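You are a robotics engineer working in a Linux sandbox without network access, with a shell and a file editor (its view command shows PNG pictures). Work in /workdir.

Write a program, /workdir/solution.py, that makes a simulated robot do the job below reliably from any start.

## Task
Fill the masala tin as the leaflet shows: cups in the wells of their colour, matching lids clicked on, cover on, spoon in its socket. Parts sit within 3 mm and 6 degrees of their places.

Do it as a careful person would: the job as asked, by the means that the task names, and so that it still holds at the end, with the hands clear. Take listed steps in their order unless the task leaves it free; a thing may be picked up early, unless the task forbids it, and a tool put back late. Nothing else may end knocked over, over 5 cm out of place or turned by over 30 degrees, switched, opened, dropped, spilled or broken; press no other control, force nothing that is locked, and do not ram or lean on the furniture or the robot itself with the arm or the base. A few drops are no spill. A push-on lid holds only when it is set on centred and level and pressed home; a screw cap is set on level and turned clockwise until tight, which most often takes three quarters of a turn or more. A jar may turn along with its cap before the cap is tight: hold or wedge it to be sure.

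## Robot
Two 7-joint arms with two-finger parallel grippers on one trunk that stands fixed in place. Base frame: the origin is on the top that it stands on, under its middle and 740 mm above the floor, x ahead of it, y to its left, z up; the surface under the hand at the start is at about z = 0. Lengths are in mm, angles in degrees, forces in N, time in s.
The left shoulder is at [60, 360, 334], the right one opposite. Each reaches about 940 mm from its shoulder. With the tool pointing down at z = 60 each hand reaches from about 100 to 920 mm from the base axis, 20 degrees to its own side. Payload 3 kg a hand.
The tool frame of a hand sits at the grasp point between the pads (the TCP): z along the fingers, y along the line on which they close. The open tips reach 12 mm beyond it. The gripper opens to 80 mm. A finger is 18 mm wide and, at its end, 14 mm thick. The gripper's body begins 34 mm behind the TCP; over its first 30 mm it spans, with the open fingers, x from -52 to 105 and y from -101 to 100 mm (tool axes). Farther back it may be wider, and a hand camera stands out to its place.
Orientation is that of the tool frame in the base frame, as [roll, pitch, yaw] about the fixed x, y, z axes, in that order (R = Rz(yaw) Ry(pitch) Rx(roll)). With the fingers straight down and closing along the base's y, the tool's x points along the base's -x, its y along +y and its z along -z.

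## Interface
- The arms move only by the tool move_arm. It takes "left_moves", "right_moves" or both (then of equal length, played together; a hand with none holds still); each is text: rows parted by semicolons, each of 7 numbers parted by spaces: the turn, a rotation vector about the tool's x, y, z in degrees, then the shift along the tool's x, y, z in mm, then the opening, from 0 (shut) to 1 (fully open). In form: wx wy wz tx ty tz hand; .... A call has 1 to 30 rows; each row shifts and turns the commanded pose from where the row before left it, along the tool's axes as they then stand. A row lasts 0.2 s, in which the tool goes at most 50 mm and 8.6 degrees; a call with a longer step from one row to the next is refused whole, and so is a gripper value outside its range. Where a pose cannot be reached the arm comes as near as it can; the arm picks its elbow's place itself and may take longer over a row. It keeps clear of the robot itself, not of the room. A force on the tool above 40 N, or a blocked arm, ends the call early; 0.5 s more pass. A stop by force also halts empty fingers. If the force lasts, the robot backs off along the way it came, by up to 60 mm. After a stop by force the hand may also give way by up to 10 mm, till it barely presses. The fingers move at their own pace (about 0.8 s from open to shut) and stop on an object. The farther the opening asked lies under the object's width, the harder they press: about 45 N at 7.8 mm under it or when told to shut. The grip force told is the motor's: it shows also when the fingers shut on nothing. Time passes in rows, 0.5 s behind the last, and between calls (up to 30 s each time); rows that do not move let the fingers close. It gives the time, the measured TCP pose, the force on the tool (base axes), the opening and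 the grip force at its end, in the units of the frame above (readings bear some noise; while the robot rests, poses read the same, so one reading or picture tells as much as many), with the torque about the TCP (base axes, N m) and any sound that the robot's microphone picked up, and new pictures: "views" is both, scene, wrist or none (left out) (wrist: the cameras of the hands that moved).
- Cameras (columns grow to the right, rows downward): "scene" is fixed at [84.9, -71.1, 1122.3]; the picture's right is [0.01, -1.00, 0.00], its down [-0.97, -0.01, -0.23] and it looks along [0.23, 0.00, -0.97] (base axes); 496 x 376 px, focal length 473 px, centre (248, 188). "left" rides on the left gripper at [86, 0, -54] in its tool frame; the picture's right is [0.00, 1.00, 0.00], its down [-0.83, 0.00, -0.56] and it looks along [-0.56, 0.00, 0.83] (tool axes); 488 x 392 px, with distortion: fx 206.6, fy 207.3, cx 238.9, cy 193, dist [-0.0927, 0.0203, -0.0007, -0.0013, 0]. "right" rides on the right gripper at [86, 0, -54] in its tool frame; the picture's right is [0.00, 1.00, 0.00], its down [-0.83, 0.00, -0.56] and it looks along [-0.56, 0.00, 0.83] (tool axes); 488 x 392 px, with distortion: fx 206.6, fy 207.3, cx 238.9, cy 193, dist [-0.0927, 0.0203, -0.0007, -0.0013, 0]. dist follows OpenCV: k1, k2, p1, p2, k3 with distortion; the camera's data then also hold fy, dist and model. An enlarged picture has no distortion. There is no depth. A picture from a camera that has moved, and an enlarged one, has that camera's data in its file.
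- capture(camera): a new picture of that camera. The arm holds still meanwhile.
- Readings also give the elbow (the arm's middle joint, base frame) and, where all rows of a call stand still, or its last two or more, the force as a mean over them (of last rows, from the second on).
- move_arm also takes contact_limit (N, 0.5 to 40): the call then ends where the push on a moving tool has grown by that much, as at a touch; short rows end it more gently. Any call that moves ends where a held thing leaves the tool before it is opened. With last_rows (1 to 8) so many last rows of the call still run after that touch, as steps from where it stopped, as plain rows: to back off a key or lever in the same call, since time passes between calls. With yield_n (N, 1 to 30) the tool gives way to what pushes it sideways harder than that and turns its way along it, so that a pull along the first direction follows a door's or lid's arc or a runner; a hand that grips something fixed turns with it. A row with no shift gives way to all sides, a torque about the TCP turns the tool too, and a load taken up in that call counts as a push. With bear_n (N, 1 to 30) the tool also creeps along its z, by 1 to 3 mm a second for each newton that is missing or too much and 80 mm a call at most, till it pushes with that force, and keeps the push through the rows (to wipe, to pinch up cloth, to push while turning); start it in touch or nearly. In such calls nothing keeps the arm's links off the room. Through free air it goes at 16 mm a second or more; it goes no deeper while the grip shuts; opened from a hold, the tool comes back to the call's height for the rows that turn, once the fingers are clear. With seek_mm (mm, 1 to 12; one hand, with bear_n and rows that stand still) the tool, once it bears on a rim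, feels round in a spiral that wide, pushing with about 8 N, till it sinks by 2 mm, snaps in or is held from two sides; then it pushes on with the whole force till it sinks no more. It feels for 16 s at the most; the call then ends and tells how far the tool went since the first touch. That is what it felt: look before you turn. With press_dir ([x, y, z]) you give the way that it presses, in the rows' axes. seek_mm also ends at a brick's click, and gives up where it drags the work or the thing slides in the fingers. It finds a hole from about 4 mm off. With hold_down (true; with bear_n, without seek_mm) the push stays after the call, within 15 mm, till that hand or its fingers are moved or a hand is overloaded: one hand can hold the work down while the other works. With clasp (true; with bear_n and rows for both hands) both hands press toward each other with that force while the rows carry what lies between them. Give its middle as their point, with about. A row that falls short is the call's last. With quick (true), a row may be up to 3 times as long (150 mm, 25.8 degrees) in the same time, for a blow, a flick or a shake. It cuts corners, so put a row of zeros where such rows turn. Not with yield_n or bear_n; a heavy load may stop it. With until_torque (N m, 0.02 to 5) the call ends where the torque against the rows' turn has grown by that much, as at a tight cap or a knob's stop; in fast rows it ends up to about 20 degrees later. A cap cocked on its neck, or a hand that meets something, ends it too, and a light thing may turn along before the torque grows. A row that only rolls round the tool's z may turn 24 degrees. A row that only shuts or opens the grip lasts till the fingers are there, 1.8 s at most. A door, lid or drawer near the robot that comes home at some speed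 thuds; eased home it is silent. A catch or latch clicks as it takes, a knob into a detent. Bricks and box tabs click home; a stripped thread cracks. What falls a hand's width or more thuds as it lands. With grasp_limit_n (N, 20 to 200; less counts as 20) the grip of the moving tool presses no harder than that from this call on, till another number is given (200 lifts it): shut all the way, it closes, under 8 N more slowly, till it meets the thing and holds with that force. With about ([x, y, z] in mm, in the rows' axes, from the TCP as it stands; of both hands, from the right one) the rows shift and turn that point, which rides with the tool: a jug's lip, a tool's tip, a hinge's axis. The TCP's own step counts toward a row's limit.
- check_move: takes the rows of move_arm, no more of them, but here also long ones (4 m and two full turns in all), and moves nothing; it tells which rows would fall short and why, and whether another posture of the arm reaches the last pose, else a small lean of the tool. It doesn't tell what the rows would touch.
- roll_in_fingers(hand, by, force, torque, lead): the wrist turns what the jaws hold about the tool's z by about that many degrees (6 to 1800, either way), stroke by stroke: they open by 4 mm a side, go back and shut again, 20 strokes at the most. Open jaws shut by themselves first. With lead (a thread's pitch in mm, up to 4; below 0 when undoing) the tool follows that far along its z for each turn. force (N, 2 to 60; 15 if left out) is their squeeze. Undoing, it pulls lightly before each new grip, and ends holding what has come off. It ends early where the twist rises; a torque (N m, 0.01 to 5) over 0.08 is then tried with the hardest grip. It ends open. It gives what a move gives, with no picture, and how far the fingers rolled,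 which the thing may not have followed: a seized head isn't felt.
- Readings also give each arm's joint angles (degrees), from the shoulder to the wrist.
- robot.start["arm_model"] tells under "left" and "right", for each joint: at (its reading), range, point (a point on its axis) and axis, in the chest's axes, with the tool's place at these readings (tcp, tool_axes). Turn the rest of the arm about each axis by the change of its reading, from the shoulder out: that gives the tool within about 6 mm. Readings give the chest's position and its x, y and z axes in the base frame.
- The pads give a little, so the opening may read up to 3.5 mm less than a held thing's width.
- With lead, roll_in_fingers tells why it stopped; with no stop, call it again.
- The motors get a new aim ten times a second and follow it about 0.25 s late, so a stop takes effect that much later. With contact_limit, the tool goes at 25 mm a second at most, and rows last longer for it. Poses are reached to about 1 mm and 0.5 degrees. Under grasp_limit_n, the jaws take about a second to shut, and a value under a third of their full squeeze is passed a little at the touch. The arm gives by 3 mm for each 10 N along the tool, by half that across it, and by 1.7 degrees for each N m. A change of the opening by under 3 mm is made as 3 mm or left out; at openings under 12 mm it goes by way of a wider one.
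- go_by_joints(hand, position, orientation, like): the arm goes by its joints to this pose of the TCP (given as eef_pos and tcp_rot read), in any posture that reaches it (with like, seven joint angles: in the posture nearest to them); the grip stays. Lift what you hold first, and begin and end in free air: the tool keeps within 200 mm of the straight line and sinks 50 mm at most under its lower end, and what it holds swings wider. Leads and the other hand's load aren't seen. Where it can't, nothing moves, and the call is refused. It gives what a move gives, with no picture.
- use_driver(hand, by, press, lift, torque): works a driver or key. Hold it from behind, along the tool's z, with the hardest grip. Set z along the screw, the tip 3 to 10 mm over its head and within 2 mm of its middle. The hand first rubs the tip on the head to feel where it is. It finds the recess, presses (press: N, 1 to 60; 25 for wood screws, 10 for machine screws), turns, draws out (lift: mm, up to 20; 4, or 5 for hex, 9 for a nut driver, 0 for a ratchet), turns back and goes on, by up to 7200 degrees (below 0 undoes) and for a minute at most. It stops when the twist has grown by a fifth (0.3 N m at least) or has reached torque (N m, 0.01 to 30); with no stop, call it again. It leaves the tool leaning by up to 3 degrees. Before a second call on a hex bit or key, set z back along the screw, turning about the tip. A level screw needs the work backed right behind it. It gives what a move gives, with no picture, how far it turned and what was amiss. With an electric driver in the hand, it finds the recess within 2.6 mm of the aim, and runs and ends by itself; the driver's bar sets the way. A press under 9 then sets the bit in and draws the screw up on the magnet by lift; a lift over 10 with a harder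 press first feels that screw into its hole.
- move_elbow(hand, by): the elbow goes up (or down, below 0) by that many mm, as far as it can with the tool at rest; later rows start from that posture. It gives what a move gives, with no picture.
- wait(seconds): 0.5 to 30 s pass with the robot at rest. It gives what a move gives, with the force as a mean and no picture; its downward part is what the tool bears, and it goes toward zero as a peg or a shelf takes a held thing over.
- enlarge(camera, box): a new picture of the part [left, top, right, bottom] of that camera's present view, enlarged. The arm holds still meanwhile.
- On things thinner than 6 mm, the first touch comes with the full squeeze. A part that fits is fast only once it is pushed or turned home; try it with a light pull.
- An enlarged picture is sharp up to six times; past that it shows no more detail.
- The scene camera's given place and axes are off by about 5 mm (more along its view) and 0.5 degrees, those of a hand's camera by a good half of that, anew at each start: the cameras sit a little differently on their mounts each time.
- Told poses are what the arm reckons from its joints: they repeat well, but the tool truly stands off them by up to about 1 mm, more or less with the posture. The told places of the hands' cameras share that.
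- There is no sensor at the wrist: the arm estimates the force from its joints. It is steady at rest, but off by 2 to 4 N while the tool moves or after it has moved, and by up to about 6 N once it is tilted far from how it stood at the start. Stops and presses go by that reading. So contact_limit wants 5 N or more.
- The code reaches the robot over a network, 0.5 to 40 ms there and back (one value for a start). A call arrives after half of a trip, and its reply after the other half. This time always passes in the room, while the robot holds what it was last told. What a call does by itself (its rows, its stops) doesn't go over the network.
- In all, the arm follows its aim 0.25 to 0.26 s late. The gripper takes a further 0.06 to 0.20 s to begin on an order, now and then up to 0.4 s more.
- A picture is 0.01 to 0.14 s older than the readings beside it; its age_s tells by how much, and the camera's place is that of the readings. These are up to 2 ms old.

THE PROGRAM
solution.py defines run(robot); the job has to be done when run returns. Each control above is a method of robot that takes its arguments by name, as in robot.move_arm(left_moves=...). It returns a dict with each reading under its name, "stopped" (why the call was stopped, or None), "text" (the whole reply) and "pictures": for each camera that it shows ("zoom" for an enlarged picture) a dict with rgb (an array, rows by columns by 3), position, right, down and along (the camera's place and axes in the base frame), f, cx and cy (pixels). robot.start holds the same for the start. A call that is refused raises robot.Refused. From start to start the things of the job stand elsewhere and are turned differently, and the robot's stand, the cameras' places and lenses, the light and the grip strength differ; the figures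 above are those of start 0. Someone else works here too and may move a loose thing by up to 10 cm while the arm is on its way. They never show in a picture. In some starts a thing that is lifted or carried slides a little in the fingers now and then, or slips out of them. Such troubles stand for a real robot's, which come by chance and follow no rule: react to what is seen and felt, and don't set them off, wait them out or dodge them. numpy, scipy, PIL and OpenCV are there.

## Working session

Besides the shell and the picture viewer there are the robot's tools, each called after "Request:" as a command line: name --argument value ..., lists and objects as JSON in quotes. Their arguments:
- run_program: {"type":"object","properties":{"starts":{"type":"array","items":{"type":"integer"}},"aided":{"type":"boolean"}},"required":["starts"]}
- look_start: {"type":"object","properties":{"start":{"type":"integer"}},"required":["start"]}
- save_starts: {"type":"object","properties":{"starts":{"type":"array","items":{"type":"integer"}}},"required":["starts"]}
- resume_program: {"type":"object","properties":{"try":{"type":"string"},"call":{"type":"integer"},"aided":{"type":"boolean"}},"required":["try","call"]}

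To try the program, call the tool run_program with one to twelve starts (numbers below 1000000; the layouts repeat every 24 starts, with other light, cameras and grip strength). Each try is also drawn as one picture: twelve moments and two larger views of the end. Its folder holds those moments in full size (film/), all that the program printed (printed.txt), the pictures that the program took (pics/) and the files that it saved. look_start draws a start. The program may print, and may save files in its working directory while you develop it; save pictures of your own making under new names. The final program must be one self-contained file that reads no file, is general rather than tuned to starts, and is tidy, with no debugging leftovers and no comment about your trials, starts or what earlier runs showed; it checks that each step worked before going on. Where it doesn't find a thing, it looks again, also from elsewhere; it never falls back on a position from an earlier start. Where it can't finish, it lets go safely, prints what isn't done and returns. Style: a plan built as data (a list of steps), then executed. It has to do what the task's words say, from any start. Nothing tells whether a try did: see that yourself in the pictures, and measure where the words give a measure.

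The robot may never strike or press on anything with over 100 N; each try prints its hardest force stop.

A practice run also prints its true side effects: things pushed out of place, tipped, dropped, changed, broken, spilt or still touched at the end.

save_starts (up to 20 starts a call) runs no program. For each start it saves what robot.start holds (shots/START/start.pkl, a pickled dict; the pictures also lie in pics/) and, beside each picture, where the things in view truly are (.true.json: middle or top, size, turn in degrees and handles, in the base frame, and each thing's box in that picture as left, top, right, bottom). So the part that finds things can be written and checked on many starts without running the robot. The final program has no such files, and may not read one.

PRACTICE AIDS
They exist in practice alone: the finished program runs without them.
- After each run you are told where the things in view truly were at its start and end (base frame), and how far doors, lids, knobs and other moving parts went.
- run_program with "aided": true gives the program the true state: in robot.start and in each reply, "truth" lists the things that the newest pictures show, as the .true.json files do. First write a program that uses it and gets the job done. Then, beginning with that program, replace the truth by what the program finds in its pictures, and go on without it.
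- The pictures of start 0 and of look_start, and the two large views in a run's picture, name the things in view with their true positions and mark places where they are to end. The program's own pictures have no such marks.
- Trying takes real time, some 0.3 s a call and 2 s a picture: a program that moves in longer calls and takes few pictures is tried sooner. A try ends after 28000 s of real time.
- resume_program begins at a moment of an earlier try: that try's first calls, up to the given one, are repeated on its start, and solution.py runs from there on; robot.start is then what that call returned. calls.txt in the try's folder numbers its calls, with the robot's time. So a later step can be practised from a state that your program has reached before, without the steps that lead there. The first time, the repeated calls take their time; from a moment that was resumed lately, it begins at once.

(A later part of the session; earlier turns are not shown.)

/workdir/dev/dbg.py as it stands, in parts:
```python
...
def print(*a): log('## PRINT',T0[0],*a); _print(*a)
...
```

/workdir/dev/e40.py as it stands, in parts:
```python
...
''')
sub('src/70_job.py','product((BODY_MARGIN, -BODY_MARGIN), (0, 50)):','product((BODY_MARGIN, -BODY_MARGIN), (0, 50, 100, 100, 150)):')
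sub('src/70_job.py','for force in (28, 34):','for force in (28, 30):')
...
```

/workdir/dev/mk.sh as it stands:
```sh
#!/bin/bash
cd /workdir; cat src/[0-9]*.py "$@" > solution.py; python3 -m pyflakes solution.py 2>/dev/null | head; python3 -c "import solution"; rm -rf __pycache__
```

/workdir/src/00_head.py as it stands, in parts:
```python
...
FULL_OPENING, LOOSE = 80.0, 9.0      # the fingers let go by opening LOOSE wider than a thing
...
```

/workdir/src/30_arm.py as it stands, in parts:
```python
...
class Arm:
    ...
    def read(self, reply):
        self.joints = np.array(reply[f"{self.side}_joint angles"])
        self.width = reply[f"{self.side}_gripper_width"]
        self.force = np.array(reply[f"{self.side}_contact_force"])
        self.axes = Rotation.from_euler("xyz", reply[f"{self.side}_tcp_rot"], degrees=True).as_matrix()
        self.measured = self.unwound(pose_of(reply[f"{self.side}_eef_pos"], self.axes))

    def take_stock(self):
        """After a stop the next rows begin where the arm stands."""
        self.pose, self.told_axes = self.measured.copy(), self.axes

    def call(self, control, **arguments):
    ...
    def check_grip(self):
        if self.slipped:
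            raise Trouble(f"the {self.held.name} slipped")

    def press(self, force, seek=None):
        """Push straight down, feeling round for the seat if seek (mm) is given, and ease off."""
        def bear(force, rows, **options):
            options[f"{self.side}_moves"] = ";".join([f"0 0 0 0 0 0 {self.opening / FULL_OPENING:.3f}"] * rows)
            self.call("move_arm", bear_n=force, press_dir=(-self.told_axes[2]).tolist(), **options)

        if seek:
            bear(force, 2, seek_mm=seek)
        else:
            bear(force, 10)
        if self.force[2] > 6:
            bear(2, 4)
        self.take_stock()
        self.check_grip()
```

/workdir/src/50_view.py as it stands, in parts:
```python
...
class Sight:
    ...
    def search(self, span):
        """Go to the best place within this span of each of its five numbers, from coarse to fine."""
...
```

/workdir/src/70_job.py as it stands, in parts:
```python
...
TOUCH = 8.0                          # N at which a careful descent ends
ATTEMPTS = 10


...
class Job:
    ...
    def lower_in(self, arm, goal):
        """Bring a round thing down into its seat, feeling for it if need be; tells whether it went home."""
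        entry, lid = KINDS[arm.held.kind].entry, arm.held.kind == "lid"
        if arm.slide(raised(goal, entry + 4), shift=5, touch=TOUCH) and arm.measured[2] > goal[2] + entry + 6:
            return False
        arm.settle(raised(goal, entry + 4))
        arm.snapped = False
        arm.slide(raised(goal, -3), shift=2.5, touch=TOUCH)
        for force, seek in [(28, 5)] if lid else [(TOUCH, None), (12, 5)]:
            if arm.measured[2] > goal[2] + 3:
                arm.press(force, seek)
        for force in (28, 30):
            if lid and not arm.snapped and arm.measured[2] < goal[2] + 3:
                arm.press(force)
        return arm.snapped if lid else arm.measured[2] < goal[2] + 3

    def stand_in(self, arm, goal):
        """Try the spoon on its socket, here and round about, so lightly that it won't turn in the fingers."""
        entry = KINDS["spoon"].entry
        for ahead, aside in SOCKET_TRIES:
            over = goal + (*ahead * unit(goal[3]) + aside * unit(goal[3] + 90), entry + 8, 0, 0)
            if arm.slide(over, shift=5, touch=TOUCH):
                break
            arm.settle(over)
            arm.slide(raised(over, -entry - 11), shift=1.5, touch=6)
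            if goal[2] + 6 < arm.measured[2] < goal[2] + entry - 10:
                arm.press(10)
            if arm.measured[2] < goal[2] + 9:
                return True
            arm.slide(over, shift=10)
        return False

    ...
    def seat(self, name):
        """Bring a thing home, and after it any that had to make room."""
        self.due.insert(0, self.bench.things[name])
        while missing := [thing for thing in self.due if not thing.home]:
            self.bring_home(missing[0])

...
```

View /workdir/v/end.png

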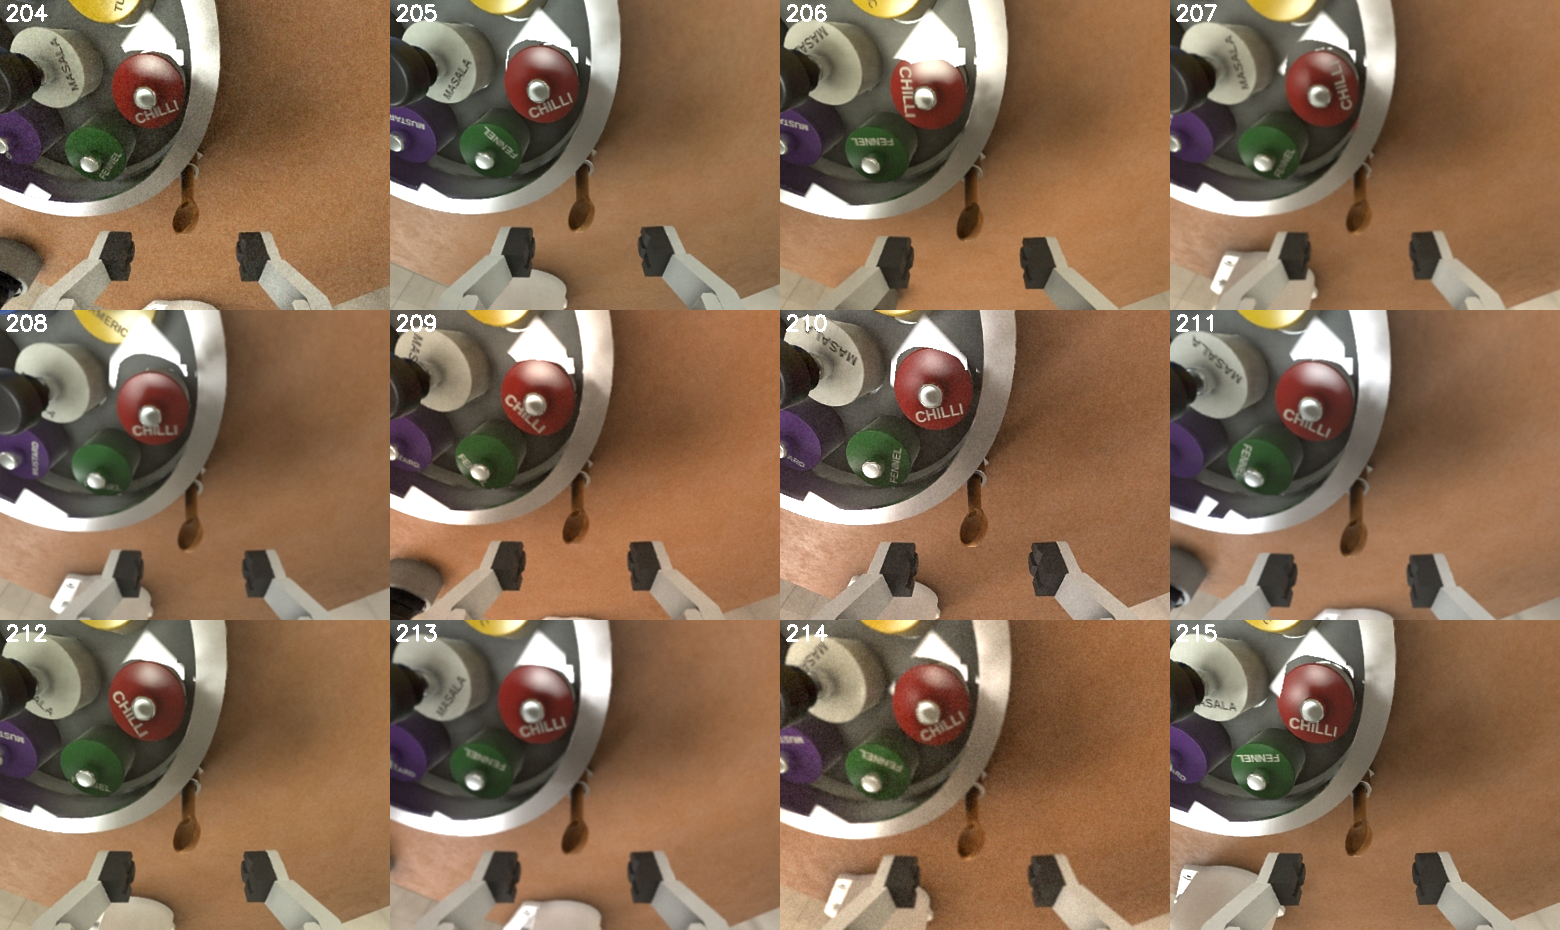

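```bash
cd /workdir && cat dev/endpics.py; ls runs/042_start205/film; ls runs/042_start205/pics | tail -12; python3 -c "
import cv2; print(cv2.imread('runs/042_start205/film.png').shape)"
```

```text
import sys,glob,cv2,numpy as np,os
tiles=[]
for d in sorted(glob.glob(f'/workdir/runs/{sys.argv[1]}_start*')):
    p=[f for f in sorted(glob.glob(d+'/pics/*.png'),key=lambda f:int(os.path.basename(f).split('_')[0])) if 'zoom' not in f and 'scene' not in f]
    im=cv2.imread(p[-1]); im=np.clip(im*(120/im.mean()),0,255).astype(np.uint8)
    im=cv2.resize(im[20:330,50:440],(390,310))
    cv2.putText(im,d.split('start')[-1],(5,20),0,0.7,(255,255,255),2); tiles.append(im)
while len(tiles)%4: tiles.append(tiles[0]*0)
cv2.imwrite('/workdir/v/end.png',np.vstack([np.hstack(tiles[i:i+4]) for i in range(0,len(tiles),4)]))
00_0s.png
01_27s.png
02_62s.png
03_100s.png
04_127s.png
05_161s.png
06_242s.png
07_311s.png
08_385s.png
09_477s.png
10_624s.png
11_748s.png
556_zoom.json
556_zoom.png
564_left.json
564_left.png
567_left.json
567_left.png
568_zoom.json
568_zoom.png
570_left.json
570_left.png
571_zoom.json
571_zoom.png
(1000, 1280, 3)
```

View /workdir/runs/042_start205/film.png

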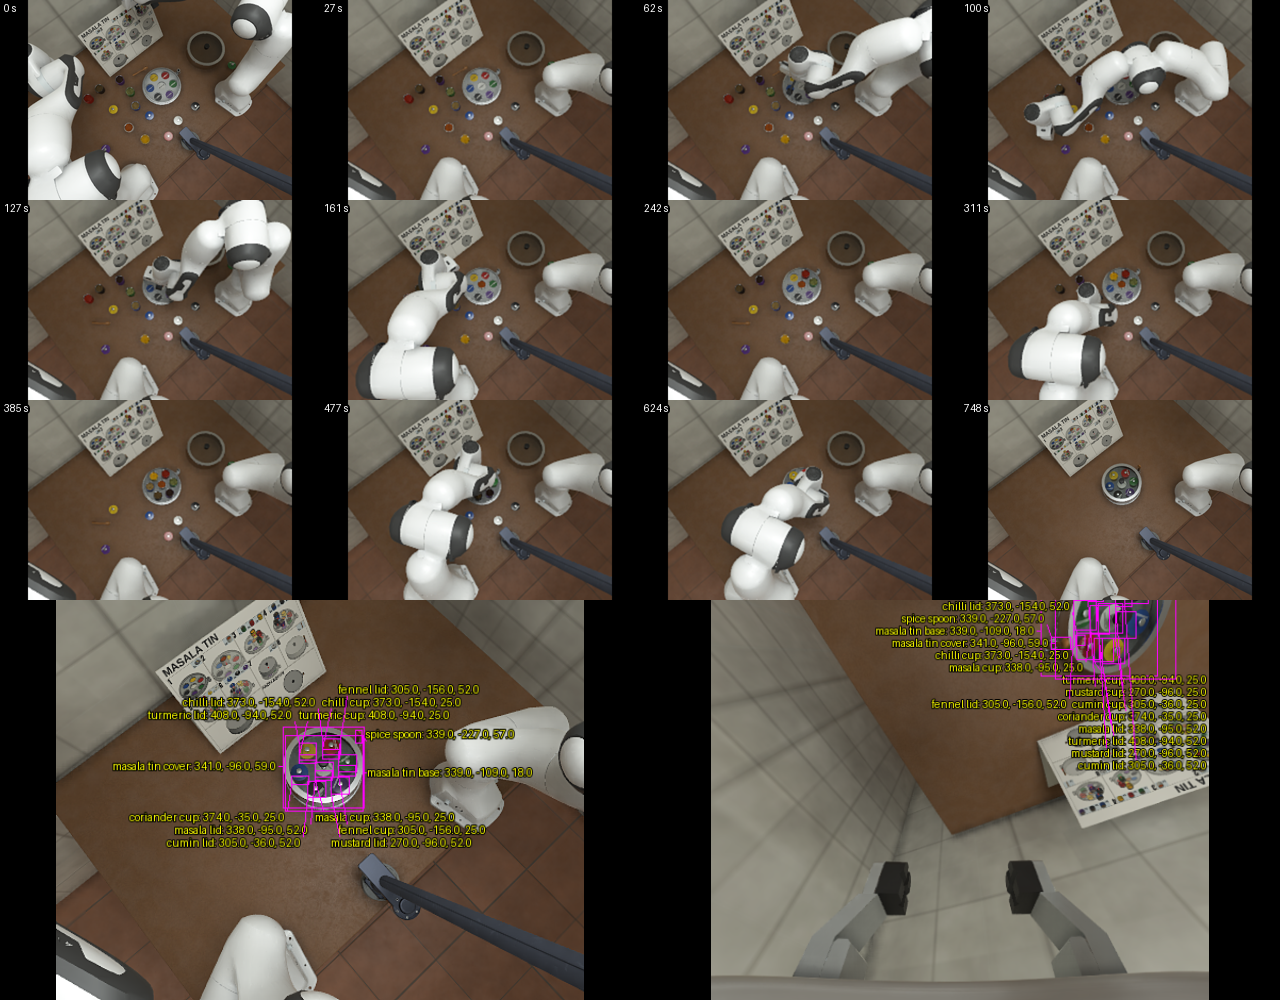

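```bash
cd /workdir && cat > dev/endpics2.py <<'E'
import sys,glob,cv2,numpy as np,os
tiles=[]
for d in sorted(glob.glob(f'/workdir/runs/{sys.argv[1]}_start*')):
    p=[f for f in sorted(glob.glob(d+'/pics/*.png'),key=lambda f:int(os.path.basename(f).split('_')[0])) if 'zoom' not in f and 'scene' not in f]
    im=cv2.imread(p[-2]); im=np.clip(im*(120/im.mean()),0,255).astype(np.uint8)
    im=cv2.resize(im[0:270,148:488],(390,310))
    cv2.putText(im,d.split('start')[-1],(5,20),0,0.7,(255,255,255),2); tiles.append(im)
while len(tiles)%4: tiles.append(tiles[0]*0)
cv2.imwrite('/workdir/v/end2.png',np.vstack([np.hstack(tiles[i:i+4]) for i in range(0,len(tiles),4)]))
E
python3 dev/endpics2.py 042; dev/mk.sh dev/dbg.py
```

```text
(no output)
```

View /workdir/v/end2.png

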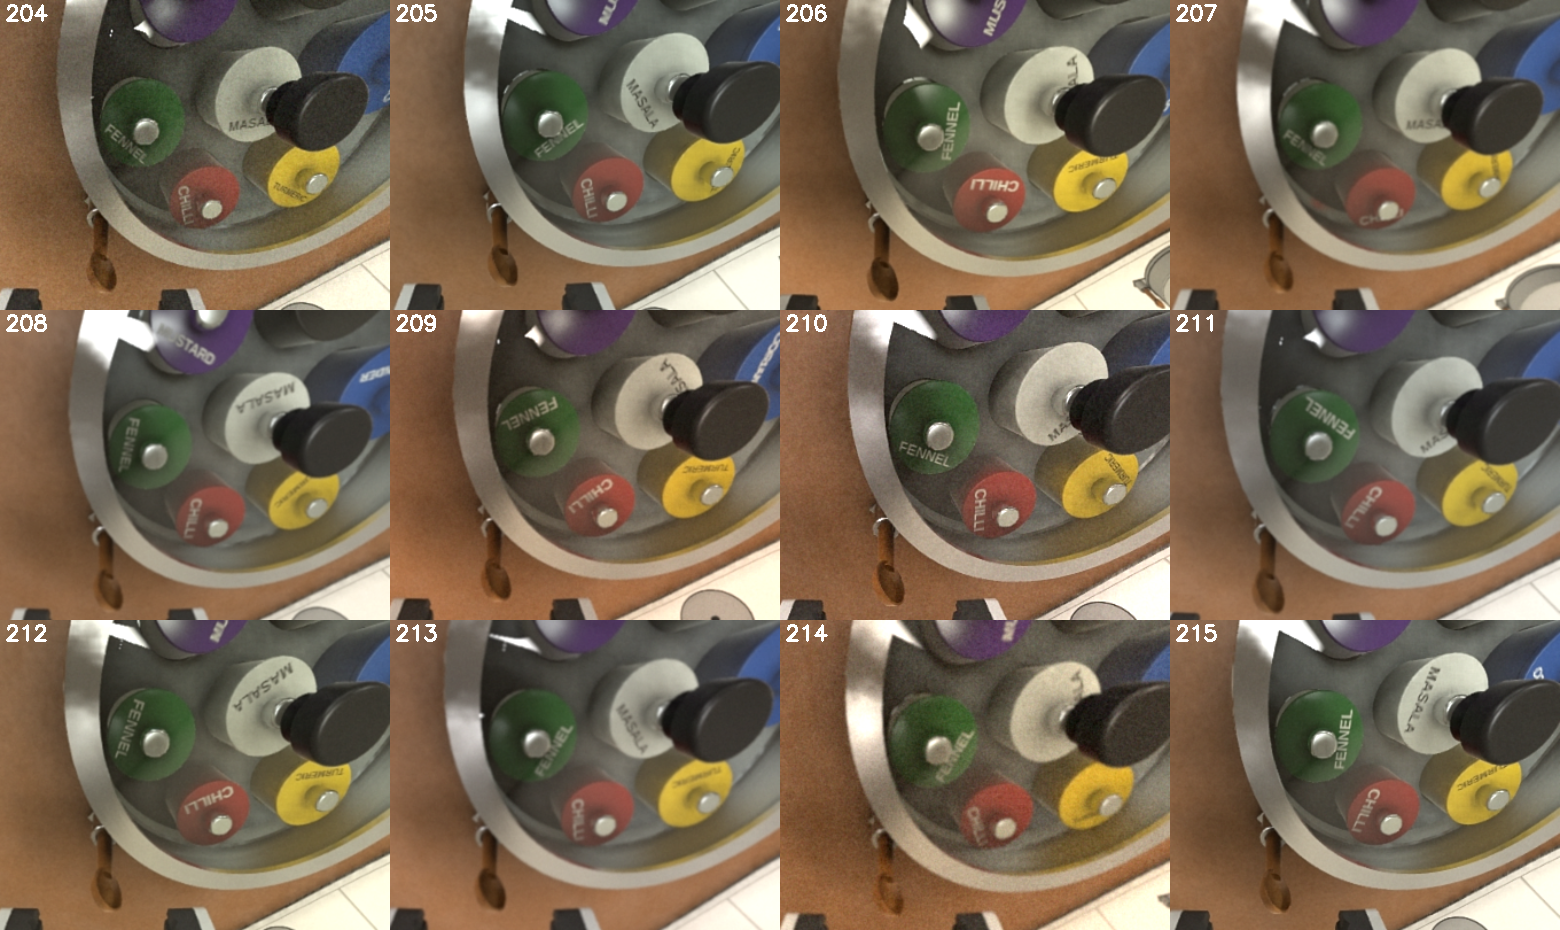

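Request:
run_program --starts '[205,209,204,212]' --aided true

```text
start 205: the program ran to its end; ended at 701 s after 505 calls; force stops 0; side effects: none; picture: runs/043_start205/film.png
truly, at the start (base frame, mm): masala tin base middle [339.0, -109.0, 18.0], turned -90.0 degrees; masala cup middle [274.0, 203.0, 21.0], turned -110.0 degrees; turmeric cup middle [167.0, 177.0, 21.0], turned -65.0 degrees; chilli cup middle [555.0, 274.0, 21.0], turned -143.0 degrees; fennel cup middle [427.0, 68.0, 21.0], turned -117.0 degrees; mustard cup middle [522.0, 68.0, 21.0], turned -144.0 degrees; cumin cup middle [558.0, 189.0, 21.0], turned 137.0 degrees; coriander cup middle [343.0, 98.0, 21.0], turned -12.0 degrees; masala tin cover middle [330.0, -436.0, 43.0], turned -93.0 degrees; spice spoon middle [494.0, -60.0, 6.0], turned -174.0 degrees; masala lid middle [125.0, -30.0, 12.0], turned -1.0 degrees; turmeric lid middle [417.0, 206.0, 12.0], turned 131.0 degrees; chilli lid middle [96.0, 70.0, 12.0], turned -24.0 degrees; fennel lid middle [157.0, -499.0, 12.0], turned 40.0 degrees; mustard lid middle [270.0, 375.0, 12.0], turned 99.0 degrees; cumin lid middle [120.0, -159.0, 12.0], turned -83.0 degrees
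truly, at the end (base frame, mm): masala tin base middle [339.0, -109.0, 18.0], turned -90.0 degrees; masala cup middle [338.0, -95.0, 25.0], turned -109.0 degrees; turmeric cup middle [408.0, -96.0, 25.0], turned -7.0 degrees; chilli cup middle [375.0, -154.0, 25.0], turned -127.0 degrees; fennel cup middle [304.0, -156.0, 25.0], turned -132.0 degrees; mustard cup middle [270.0, -94.0, 25.0], turned -99.0 degrees; cumin cup middle [306.0, -35.0, 25.0], turned 151.0 degrees; coriander cup middle [374.0, -36.0, 25.0], turned -26.0 degrees; masala tin cover middle [339.0, -94.0, 59.0], turned -78.0 degrees; spice spoon middle [339.0, -227.0, 57.0], turned -90.0 degrees; masala lid middle [338.0, -95.0, 52.0], turned 0.0 degrees; turmeric lid middle [408.0, -96.0, 52.0], turned 133.0 degrees; chilli lid middle [375.0, -154.0, 52.0], turned -24.0 degrees; fennel lid middle [304.0, -156.0, 52.0], turned 86.0 degrees; mustard lid middle [270.0, -94.0, 52.0], turned 115.0 degrees; cumin lid middle [306.0, -35.0, 52.0], turned -84.0 degrees
The masala tin is filled and closed.

start 209: the program ran to its end; ended at 737 s after 534 calls; force stops 0; side effects: none; picture: runs/043_start209/film.png
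truly, at the start (base frame, mm): masala tin base middle [366.0, 84.0, 18.0], turned -87.0 degrees; masala cup middle [403.0, 377.0, 21.0], turned -37.0 degrees; turmeric cup middle [226.0, 277.0, 21.0], turned 104.0 degrees; chilli cup middle [223.0, 506.0, 21.0], turned -166.0 degrees; fennel cup middle [431.0, 283.0, 21.0], turned 14.0 degrees; mustard cup middle [558.0, 229.0, 21.0], turned -131.0 degrees; cumin cup middle [544.0, 308.0, 21.0], turned 172.0 degrees; coriander cup middle [308.0, 388.0, 21.0], turned -63.0 degrees; masala tin cover middle [442.0, -250.0, 43.0], turned 7.0 degrees; spice spoon middle [539.0, 112.0, 6.0], turned -134.0 degrees; masala lid middle [184.0, -19.0, 12.0], turned -171.0 degrees; turmeric lid middle [528.0, 426.0, 12.0], turned -130.0 degrees; chilli lid middle [433.0, 453.0, 12.0], turned -92.0 degrees; fennel lid middle [248.0, -99.0, 12.0], turned -109.0 degrees; mustard lid middle [443.0, 548.0, 12.0], turned -74.0 degrees; cumin lid middle [161.0, -251.0, 12.0], turned 80.0 degrees
truly, at the end (base frame, mm): masala tin base middle [366.0, 84.0, 18.0], turned -88.0 degrees; masala cup middle [365.0, 99.0, 25.0], turned -33.0 degrees; turmeric cup middle [434.0, 102.0, 25.0], turned 178.0 degrees; chilli cup middle [402.0, 41.0, 25.0], turned 151.0 degrees; fennel cup middle [334.0, 38.0, 25.0], turned -29.0 degrees; mustard cup middle [298.0, 95.0, 25.0], turned -84.0 degrees; cumin cup middle [329.0, 156.0, 25.0], turned 175.0 degrees; coriander cup middle [398.0, 159.0, 25.0], turned -46.0 degrees; masala tin cover middle [367.0, 98.0, 59.0], turned 10.0 degrees; spice spoon middle [372.0, -33.0, 57.0], turned -88.0 degrees; masala lid middle [365.0, 99.0, 52.0], turned -169.0 degrees; turmeric lid middle [434.0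, 102.0, 52.0], turned -128.0 degrees; chilli lid middle [402.0, 41.0, 52.0], turned -89.0 degrees; fennel lid middle [334.0, 38.0, 52.0], turned -107.0 degrees; mustard lid middle [298.0, 95.0, 52.0], turned -72.0 degrees; cumin lid middle [329.0, 156.0, 52.0], turned -159.0 degrees
cumin lid onto its cup: the cumin lid isn't where it was
The masala tin is filled and closed.

start 204: the program ran to its end; ended at 794 s after 558 calls; force stops 0; side effects: none; picture: runs/043_start204/film.png
truly, at the start (base frame, mm): masala tin base middle [352.0, 41.0, 18.0], turned -90.0 degrees; masala cup middle [242.0, 456.0, 21.0], turned -26.0 degrees; turmeric cup middle [489.0, 250.0, 21.0], turned -69.0 degrees; chilli cup middle [390.0, 512.0, 21.0], turned -123.0 degrees; fennel cup middle [522.0, 165.0, 21.0], turned -159.0 degrees; mustard cup middle [524.0, 454.0, 21.0], turned -17.0 degrees; cumin cup middle [242.0, 336.0, 21.0], turned -134.0 degrees; coriander cup middle [490.0, 357.0, 21.0], turned 69.0 degrees; masala tin cover middle [496.0, -304.0, 43.0], turned 15.0 degrees; spice spoon middle [535.0, 40.0, 6.0], turned 177.0 degrees; masala lid middle [247.0, -198.0, 12.0], turned 57.0 degrees; turmeric lid middle [251.0, 220.0, 12.0], turned 24.0 degrees; chilli lid middle [148.0, -67.0, 12.0], turned -33.0 degrees; fennel lid middle [142.0, -251.0, 12.0], turned -84.0 degrees; mustard lid middle [356.0, 313.0, 12.0], turned -121.0 degrees; cumin lid middle [163.0, -164.0, 12.0], turned 113.0 degrees
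truly, at the end (base frame, mm): masala tin base middle [352.0, 41.0, 18.0], turned -90.0 degrees; masala cup middle [352.0, 54.0, 25.0], turned -23.0 degrees; turmeric cup middle [421.0, 55.0, 25.0], turned 6.0 degrees; chilli cup middle [387.0, -5.0, 25.0], turned -152.0 degrees; fennel cup middle [318.0, -6.0, 25.0], turned 170.0 degrees; mustard cup middle [283.0, 55.0, 25.0], turned 14.0 degrees; cumin cup middle [318.0, 114.0, 25.0], turned -119.0 degrees; coriander cup middle [386.0, 115.0, 25.0], turned 8.0 degrees; masala tin cover middle [353.0, 56.0, 59.0], turned 15.0 degrees; spice spoon middle [352.0, -77.0, 57.0], turned -90.0 degrees; masala lid middle [352.0, 54.0, 52.0], turned 56.0 degrees; turmeric lid middle [421.0, 55.0, 52.0], turned 24.0 degrees; chilli lid middle [387.0, -5.0, 52.0], turned -33.0 degrees; fennel lid middle [318.0, -6.0, 52.0], turned 6.0 degrees; mustard lid middle [283.0, 55.0, 52.0], turned -121.0 degrees; cumin lid middle [318.0, 114.0, 52.0], turned 112.0 degrees
masala cup into its well: the masala cup slipped
The masala tin is filled and closed.

start 212: the program ran to its end; ended at 658 s after 490 calls; force stops 0; side effects: none; picture: runs/043_start212/film.png
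truly, at the start (base frame, mm): masala tin base middle [370.0, -96.0, 18.0], turned -92.0 degrees; masala cup middle [535.0, 82.0, 21.0], turned -176.0 degrees; turmeric cup middle [43.0, 234.0, 21.0], turned 156.0 degrees; chilli cup middle [374.0, 338.0, 21.0], turned 109.0 degrees; fennel cup middle [201.0, 213.0, 21.0], turned -69.0 degrees; mustard cup middle [421.0, 182.0, 21.0], turned -46.0 degrees; cumin cup middle [533.0, 354.0, 21.0], turned 18.0 degrees; coriander cup middle [425.0, 92.0, 21.0], turned 116.0 degrees; masala tin cover middle [444.0, -492.0, 43.0], turned -119.0 degrees; spice spoon middle [549.0, -43.0, 6.0], turned 169.0 degrees; masala lid middle [433.0, -280.0, 12.0], turned -97.0 degrees; turmeric lid middle [292.0, 208.0, 12.0], turned -126.0 degrees; chilli lid middle [167.0, -27.0, 12.0], turned -107.0 degrees; fennel lid middle [206.0, -298.0, 12.0], turned -77.0 degrees; mustard lid middle [183.0, 114.0, 12.0], turned 113.0 degrees; cumin lid middle [135.0, -162.0, 12.0], turned 93.0 degrees
truly, at the end (base frame, mm): masala tin base middle [370.0, -96.0, 18.0], turned -92.0 degrees; masala cup middle [370.0, -80.0, 25.0], turned -177.0 degrees; turmeric cup middle [438.0, -83.0, 25.0], turned 80.0 degrees; chilli cup middle [402.0, -141.0, 25.0], turned 138.0 degrees; fennel cup middle [335.0, -139.0, 25.0], turned -103.0 degrees; mustard cup middle [301.0, -80.0, 25.0], turned 26.0 degrees; cumin cup middle [337.0, -21.0, 25.0], turned 16.0 degrees; coriander cup middle [407.0, -23.0, 25.0], turned 86.0 degrees; masala tin cover middle [370.0, -81.0, 59.0], turned -120.0 degrees; spice spoon middle [365.0, -213.0, 57.0], turned -93.0 degrees; masala lid middle [370.0, -80.0, 52.0], turned -98.0 degrees; turmeric lid middle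 [438.0, -83.0, 52.0], turned -128.0 degrees; chilli lid middle [402.0, -141.0, 52.0], turned -108.0 degrees; fennel lid middle [335.0, -139.0, 52.0], turned -63.0 degrees; mustard lid middle [301.0, -80.0, 52.0], turned 112.0 degrees; cumin lid middle [337.0, -21.0, 52.0], turned 91.0 degrees
The masala tin is filled and closed.
```

```bash
cd /workdir && cat > dev/calls.py <<'E'
import sys
L=[l.split() for l in open(f'/workdir/runs/{sys.argv[1]}/calls.txt')]
t0=0; line=''
for l in L:
    n,t,c=int(l[0]),float(l[1]),l[3]; dt=t-t0; t0=t
    if c=='check_move': print(line); line=f'{n}@{t:.0f}: '
    else: line+={'capture':'C ','enlarge':'Z ','go_by_joints':'J '}.get(c,f'{dt:.1f} ')
print(line)
E
python3 dev/calls.py 042_start205 | cut -c1-190; echo; python3 dev/calls.py 042_start209 | cut -c1-150 | tail -11
```

```text
1.4 1.5 J J C J C J C J J C J C J C J J J C J C J C J C J J J C J C J C J C 17.4 J C Z 
41@88: 0.7 3.0 C 1.8 1.6 0.9 0.9 1.1 2.5 2.7 2.7 1.4 1.5 1.5 J C Z 
59@113: 0.7 2.4 C 1.8 1.4 1.1 2.3 C Z 1.2 2.5 0.7 1.9 0.9 1.4 C J 1.0 J C Z 
81@139: 0.8 2.3 C 1.8 1.4 1.3 1.1 1.5 J C J C J C J C 30.9 J C Z 
102@197: 0.7 2.3 C 1.8 1.6 1.1 1.7 C Z 1.1 2.6 0.7 2.0 0.9 1.4 C 1.0 J C Z 
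123@218: 0.8 2.3 C 1.8 1.6 1.1 3.0 C Z 1.1 2.5 0.8 2.1 1.4 1.3 C J J 0.7 J J C Z 
147@248: 0.7 2.4 C 1.7 1.5 1.2 1.1 1.3 J C J C 1.0 16.0 J C Z 
165@280: 0.7 2.4 C 1.8 1.4 1.1 2.7 C Z 1.1 2.5 0.7 2.1 1.4 1.3 C J 0.9 J C Z 
187@308: 0.7 2.4 C 1.8 1.4 1.1 1.3 C Z 1.1 2.5 0.7 2.3 1.4 1.3 C 1.5 J C Z 
208@330: 1.5 2.4 C 1.7 1.6 1.2 2.2 C Z 1.1 2.5 0.8 2.0 0.9 1.3 C 0.9 J C Z 
229@353: 1.5 2.3 C 1.8 1.6 1.1 2.2 C Z 1.2 2.5 0.7 2.0 0.9 1.3 C J J 1.1 J C Z 
252@388: 0.8 3.1 C 1.8 1.1 1.3 2.5 3.2 2.1 1.4 1.4 2.8 J J C Z 
269@415: 0.7 2.5 C 1.8 1.1 1.4 2.6 C Z 1.5 1.7 0.7 1.8 1.1 1.4 1.2 C 1.3 J C Z 
291@439: 0.7 2.6 C 1.7 1.3 1.4 2.8 C Z 2.3 1.7 0.7 1.7 1.0 1.4 1.2 C J 1.0 J C Z 
314@468: 0.7 2.6 C 1.7 1.1 1.4 2.2 C Z 1.4 1.6 0.7 2.0 2.5 1.3 0.9 1.1 C 1.5 J C Z 
337@493: 0.7 2.5 C 1.8 1.1 1.3 1.9 C Z 1.2 1.7 0.7 1.7 2.6 1.3 0.9 1.1 C 1.2 J C Z 
360@517: 0.7 2.6 C 1.7 1.2 1.3 1.3 C Z 1.4 1.7 0.7 1.7 2.5 1.3 0.9 1.2 C 1.5 J C Z 
383@540: 0.7 2.5 C 1.8 1.1 1.3 1.7 C Z 1.4 1.5 0.7 1.9 2.5 1.3 1.4 1.1 C J J 0.9 J J C Z 
409@574: 0.8 2.6 C 1.8 0.9 1.3 1.7 3.1 2.3 1.3 1.3 J J 0.9 J C Z 
427@599: 1.5 2.5 C 1.8 1.1 1.3 2.3 C Z 1.4 1.5 0.7 1.6 8.8 1.0 1.1 C J J 0.9 J C Z 
451@638: 0.7 2.3 C 1.8 1.5 1.5 1.3 3.5 2.3 1.4 0.9 3.3 J C Z 
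467@660: 0.7 2.4 C 1.7 1.7 1.3 2.3 C Z 1.5 2.7 0.9 2.6 0.9 0.9 C 1.2 J C Z 
488@686: 0.7 2.9 C 1.8 1.6 1.1 6.2 C Z 1.1 J C Z 4.1 1.1 1.1 1.9 3.5 J 6.7 0.7 C Z 0.9 2.9 0.7 6.5 1.0 0.9 C 1.0 J C Z J C Z J J 

243@345: 0.7 2.3 C 1.7 1.7 1.1 2.1 C Z 1.1 2.6 0.7 1.9 1.4 1.4 C 2.9 J C Z 
264@370: 0.7 2.5 C 1.8 1.1 1.3 1.4 C Z 1.1 1.8 0.7 1.9 2.5 1.3 1.4 1.2 C 1.3 J C Z 
287@395: 0.7 2.5 C 1.7 1.1 1.4 3.2 C Z 1.8 1.7 0.7 1.7 2.5 1.3 1.4 1.1 C 1.3 J C Z 
310@422: 0.7 2.5 C 1.8 1.1 1.4 2.2 C Z 1.2 1.7 0.7 1.8 2.6 1.3 0.9 1.1 C J 0.9 J J C Z 
335@451: 0.8 2.5 C 1.8 1.1 1.3 2.5 C Z 1.5 1.8 0.7 1.8 2.5 1.4 0.9 1.1 C 1.3 J C Z 
358@477: 1.5 2.5 C 1.8 1.1 1.3 1.7 C Z 1.1 1.7 0.7 1.9 2.5 1.3 0.9 0.9 C J J 0.9 J J C Z 
384@510: 0.8 2.8 C 1.8 1.1 1.7 1.7 3.1 2.2 0.9 1.3 1.4 J J C Z 
401@533: 0.7 2.5 C 1.8 1.1 1.4 1.8 C Z 1.6 1.5 0.7 1.8 2.5 1.3 1.5 1.1 C 2.6 J C Z 
424@560: 0.7 2.5 C 1.8 1.1 1.3 3.1 C Z 1.6 1.7 0.7 1.8 0.9 0.9 C J 1.9 J C Z 
446@586: 0.7 2.4 C 1.8 1.6 1.3 2.9 C Z 2.3 2.7 0.7 2.3 1.3 1.0 C 1.1 J C Z 
467@610: 0.7 2.9 C 1.8 1.1 1.1 4.3 C Z 1.1 J C Z 3.9 1.1 1.1 2.0 3.5 J J 6.6 0.7 C Z 0.8 3.0 0.8 6.4 1.5 0.9 C 0.9 J C Z J C Z J J 
```

```bash
cd /workdir && cat > dev/snaps.py <<'E'
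import glob,re,numpy as np
np.set_printoptions(suppress=True,precision=1,linewidth=200)
R=[]
for f in sorted(glob.glob('/workdir/runs/0[2-4][0-9]_start*/log.txt')):
    L=[l for l in open(f) if ' pic ' not in l]
    for i,l in enumerate(L):
        if "'bear_n': 28}" in l and 'heard: snap' in l:
            def P(l):
                a=re.findall(r'\[([-\d.,]+)\]',l); return np.array(eval(a[0])),np.array(eval(a[1])),float(l.split()[2]),float(re.search(r' w ([\d.]+)',l)[1])
            try: p0,f0,t0,w0=P(L[i-1]); p1,f1,t1,w1=P(l)
            except Exception: continue
            m=re.search(r'row (\d+).*limit at (\d+) N',l)
            nx=next(x for x in L[i:] if x.startswith('#  lower'))
            e=[x for x in L[i-8:i] if 'in hand' in x]
            R.append((f.split('/')[-2],int(m[2]) if m else 0,int(m[1]) if m else 0,l.split()[0],p0[2],p1[2],f0[2],f1[2],np.hypot(*(p1-p0)[:2]),np.hypot(*f1[:2]),w0,w1,p0[0],p0[1],p0[4]))
A=np.array([r[4:] for r in R]); s=np.array([r[1] for r in R])
print('z0 z1 f0 f1 dxy fxy w0 w1 x y pitch'); print(len(R),(s>0).sum())
for q in (5,25,50,75,95): print(q,np.percentile(A[s==0],q,axis=0))
for r in R:
    if r[1]: print(r[:4],np.array(r[4:]))
E
python3 dev/snaps.py; grep -h -A3 -B2 "'bear_n': 28}" runs/043_start205/log.txt | cut -c1-140 | head -30
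```

```text
z0 z1 f0 f1 dxy fxy w0 w1 x y pitch
379 10
5 [  64.6   62.1   -0.7   25.6    0.1    4.2   13.2   13.   271.5 -249.1   -0.5]
25 [  65.2   62.4    0.3   27.     0.4    6.8   13.3   13.2  314.8 -162.4   -0.2]
50 [ 65.5  62.6   1.1  27.6   0.8   8.4  13.4  13.3 347.1 -62.5   0.1]
75 [ 65.8  62.8   2.   28.3   1.1  10.2  13.6  13.4 388.   55.8   0.4]
95 [ 66.2  64.2   4.   29.7   1.8  12.5  13.7  13.6 425.6 169.1   0.7]
('025_start35', 44, 4, 'l') [ 65.6  62.6   0.4  -0.6   0.3   0.5  13.6  13.2 385.8 166.4  -0.1]
('030_start41', 56, 3, 'l') [ 64.9  63.    5.9  -0.3   0.3   1.   13.8  13.4 297.   96.3   0.3]
('030_start44', 40, 8, 'l') [  65.8   63.     1.7    2.     1.4    1.4   13.6   13.6  334.1 -139.1    0.7]
('030_start47', 40, 6, 'r') [  66.2   63.1   -0.1    4.     0.9    0.6   13.6   13.3  367.8 -210.7    2.5]
('034_start34', 45, 3, 'r') [  64.6   63.7    3.1   -0.4    1.3    1.7   13.4   13.4  402.4 -248.5    2.4]
('037_start157', 48, 3, 'r') [  65.5   63.     1.2    0.5    0.4    2.3   13.6   13.6  302.9 -151.     0.4]
('039_start197', 62, 3, 'l') [ 65.6  62.2   1.8   0.6   0.6   1.1  13.4  13.4 274.7 111.5  -0.1]
('040_start201', 44, 3, 'r') [  66.1   62.7    0.4    0.6    0.6    1.6   13.7   13.3  389.4 -278.5    0.4]
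('041_start195', 42, 4, 'l') [ 65.7  62.5   1.4   2.3   0.6   1.1  13.7  13.3 316.2 169.   -0.4]
('041_start201', 44, 4, 'r') [  65.6   62.4    0.9    2.     0.1    0.7   13.7   13.3  355.8 -221.     0.7]
      r move 354.60 [303.5,-155.2,74.7,390.4,0.4] F [-0.1,-0.1,-0.1] w 13.30  
      r move 356.40 [303.9,-155.8,64.5,390.3,0.4] F [-0.3,-1.3,-0.1] w 13.30 {'contact_limit': 8.0} ["stopped in row 6 (right hand): the for
      r move 358.90 [304.9,-155.5,62.4,390.3,0.1] F [-5.4,-3.4,30.4] w 13.30 {'bear_n': 28} ['heard: snap']
      r move 360.20 [303.7,-155.7,62.6,390.4,0.1] F [1.0,0.1,1.6] w 13.30 {'bear_n': 2} 
#  lower True dz -0.82 dxy [0.1,0.3] snap True
      r move 361.60 [303.7,-155.7,62.7,390.4,0.1] F [0.0,-2.1,-1.0] w 22.40  
--
      r move 382.60 [374.6,-153.9,74.0,540.3,1.1] F [-2.2,0.5,-0.3] w 13.70  
      r move 384.40 [375.0,-153.7,65.7,540.2,1.1] F [-2.1,-0.2,0.0] w 13.70 {'contact_limit': 8.0} ["stopped in row 6 (right hand): the forc
      r move 386.90 [375.3,-153.5,62.6,540.2,1.1] F [-8.2,-4.9,27.7] w 13.70 {'bear_n': 28} ['heard: snap']
      r move 388.20 [375.0,-153.9,62.8,540.1,1.1] F [-0.7,0.7,-0.1] w 13.30 {'bear_n': 2} 
#  lower True dz -0.27 dxy [0.2,0.4] snap True
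      r move 389.60 [375.0,-153.9,62.8,540.1,1.1] F [-1.1,0.4,-0.4] w 22.40  
--
      l move 439.30 [339.7,-95.2,74.9,195.4,0.2] F [-1.6,-0.4,0.6] w 13.70  
      l move 441.20 [340.2,-95.0,64.9,195.5,0.2] F [-1.4,-0.6,2.0] w 13.70 {'contact_limit': 8.0} ["stopped in row 6 (left hand): the force 
      l move 443.70 [340.6,-95.9,62.2,195.4,0.2] F [-4.2,7.5,27.9] w 13.30 {'bear_n': 28} ['heard: snap']
      l move 445.00 [339.7,-95.0,62.6,195.5,0.2] F [0.2,-1.0,0.3] w 13.30 {'bear_n': 2} 
#  lower True dz -0.41 dxy [0.2,-0.4] snap True
      l move 446.00 [339.6,-95.0,62.4,195.5,0.1] F [-1.1,0.1,2.8] w 22.00  
--
      l move 464.00 [373.9,-36.5,74.2,255.5,-0.1] F [-0.9,-0.3,0.6] w 13.70  
      l move 465.70 [373.6,-36.2,65.4,255.5,-0.1] F [0.1,-0.4,2.2] w 13.70 {'contact_limit': 8.0} ["stopped in row 6 (left hand): the force 
      l move 468.30 [374.1,-36.4,62.4,255.5,-0.1] F [-7.9,8.1,26.7] w 13.30 {'bear_n': 28} ['heard: snap']
      l move 469.60 [373.9,-36.2,62.7,255.5,-0.0] F [-1.8,-0.1,2.3] w 13.30 {'bear_n': 2} 
#  lower True dz -0.65 dxy [0.3,0.5] snap True
      l move 470.50 [373.9,-36.3,62.7,255.5,-0.0] F [-1.1,-0.5,1.8] w 22.40  
--
      l move 489.00 [305.9,-34.0,75.3,225.1,0.7] F [-0.7,-0.3,1.2] w 13.70  
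      l move 490.80 [305.8,-33.9,65.2,225.1,0.6] F [-1.3,-1.8,1.8] w 13.70 {'contact_limit': 8.0} ["stopped in row 6 (left hand): the force 
```

```bash
cd /workdir && python3 - <<'E'
p='src/30_arm.py'; s=open(p).read()
old=s[s.index("    def press(self, force, seek=None):"):]
new='''    def press(self, *forces, seek=None):
        """Push straight down, harder and harder till something snaps, and ease off; seek (mm) feels round for the seat."""
        def bear(force, rows, **options):
            options[f"{self.side}_moves"] = ";".join([f"0 0 0 0 0 0 {self.opening / FULL_OPENING:.3f}"] * rows)
            self.call("move_arm", bear_n=force, press_dir=(-self.told_axes[2]).tolist(), **options)

        self.snapped = False
        for force in forces:
            if seek:
                bear(force, 2, seek_mm=seek)
            else:
                bear(force, 8)
            if self.snapped:
                break
        if self.force[2] > 6:
            bear(2, 4)
        self.take_stock()
        self.check_grip()

'''
s=s.replace(old,new); open(p,'w').write(s)
p='src/70_job.py'; s=open(p).read()
old=s[s.index("        for force, seek in [(28, 5)]"):s.index("    def stand_in(")]
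new='''        for force, seek in ((TOUCH, None), (12, 5)):
            if not arm.snapped and arm.measured[2] > goal[2] + 3:
                arm.press(force, seek=seek)
        for _ in range(2):
            if lid and not arm.snapped and arm.measured[2] < goal[2] + 3:
                arm.press(*CLICK_FORCES)
        return arm.snapped if lid else arm.measured[2] < goal[2] + 3

'''
s=s.replace(old,new)
s=s.replace("ATTEMPTS = 10\n","CLICK_FORCES = (10, 14, 18, 22, 26, 30)      # N, rising in small steps so that a lid doesn't slam home\nATTEMPTS = 10\n")
open(p,'w').write(s)
E
tail -c 300 src/30_arm.py | cat -A | tail -4; dev/mk.sh dev/dbg.py
```

```text
            bear(2, 4)$
        self.take_stock()$
        self.check_grip()$
$
```

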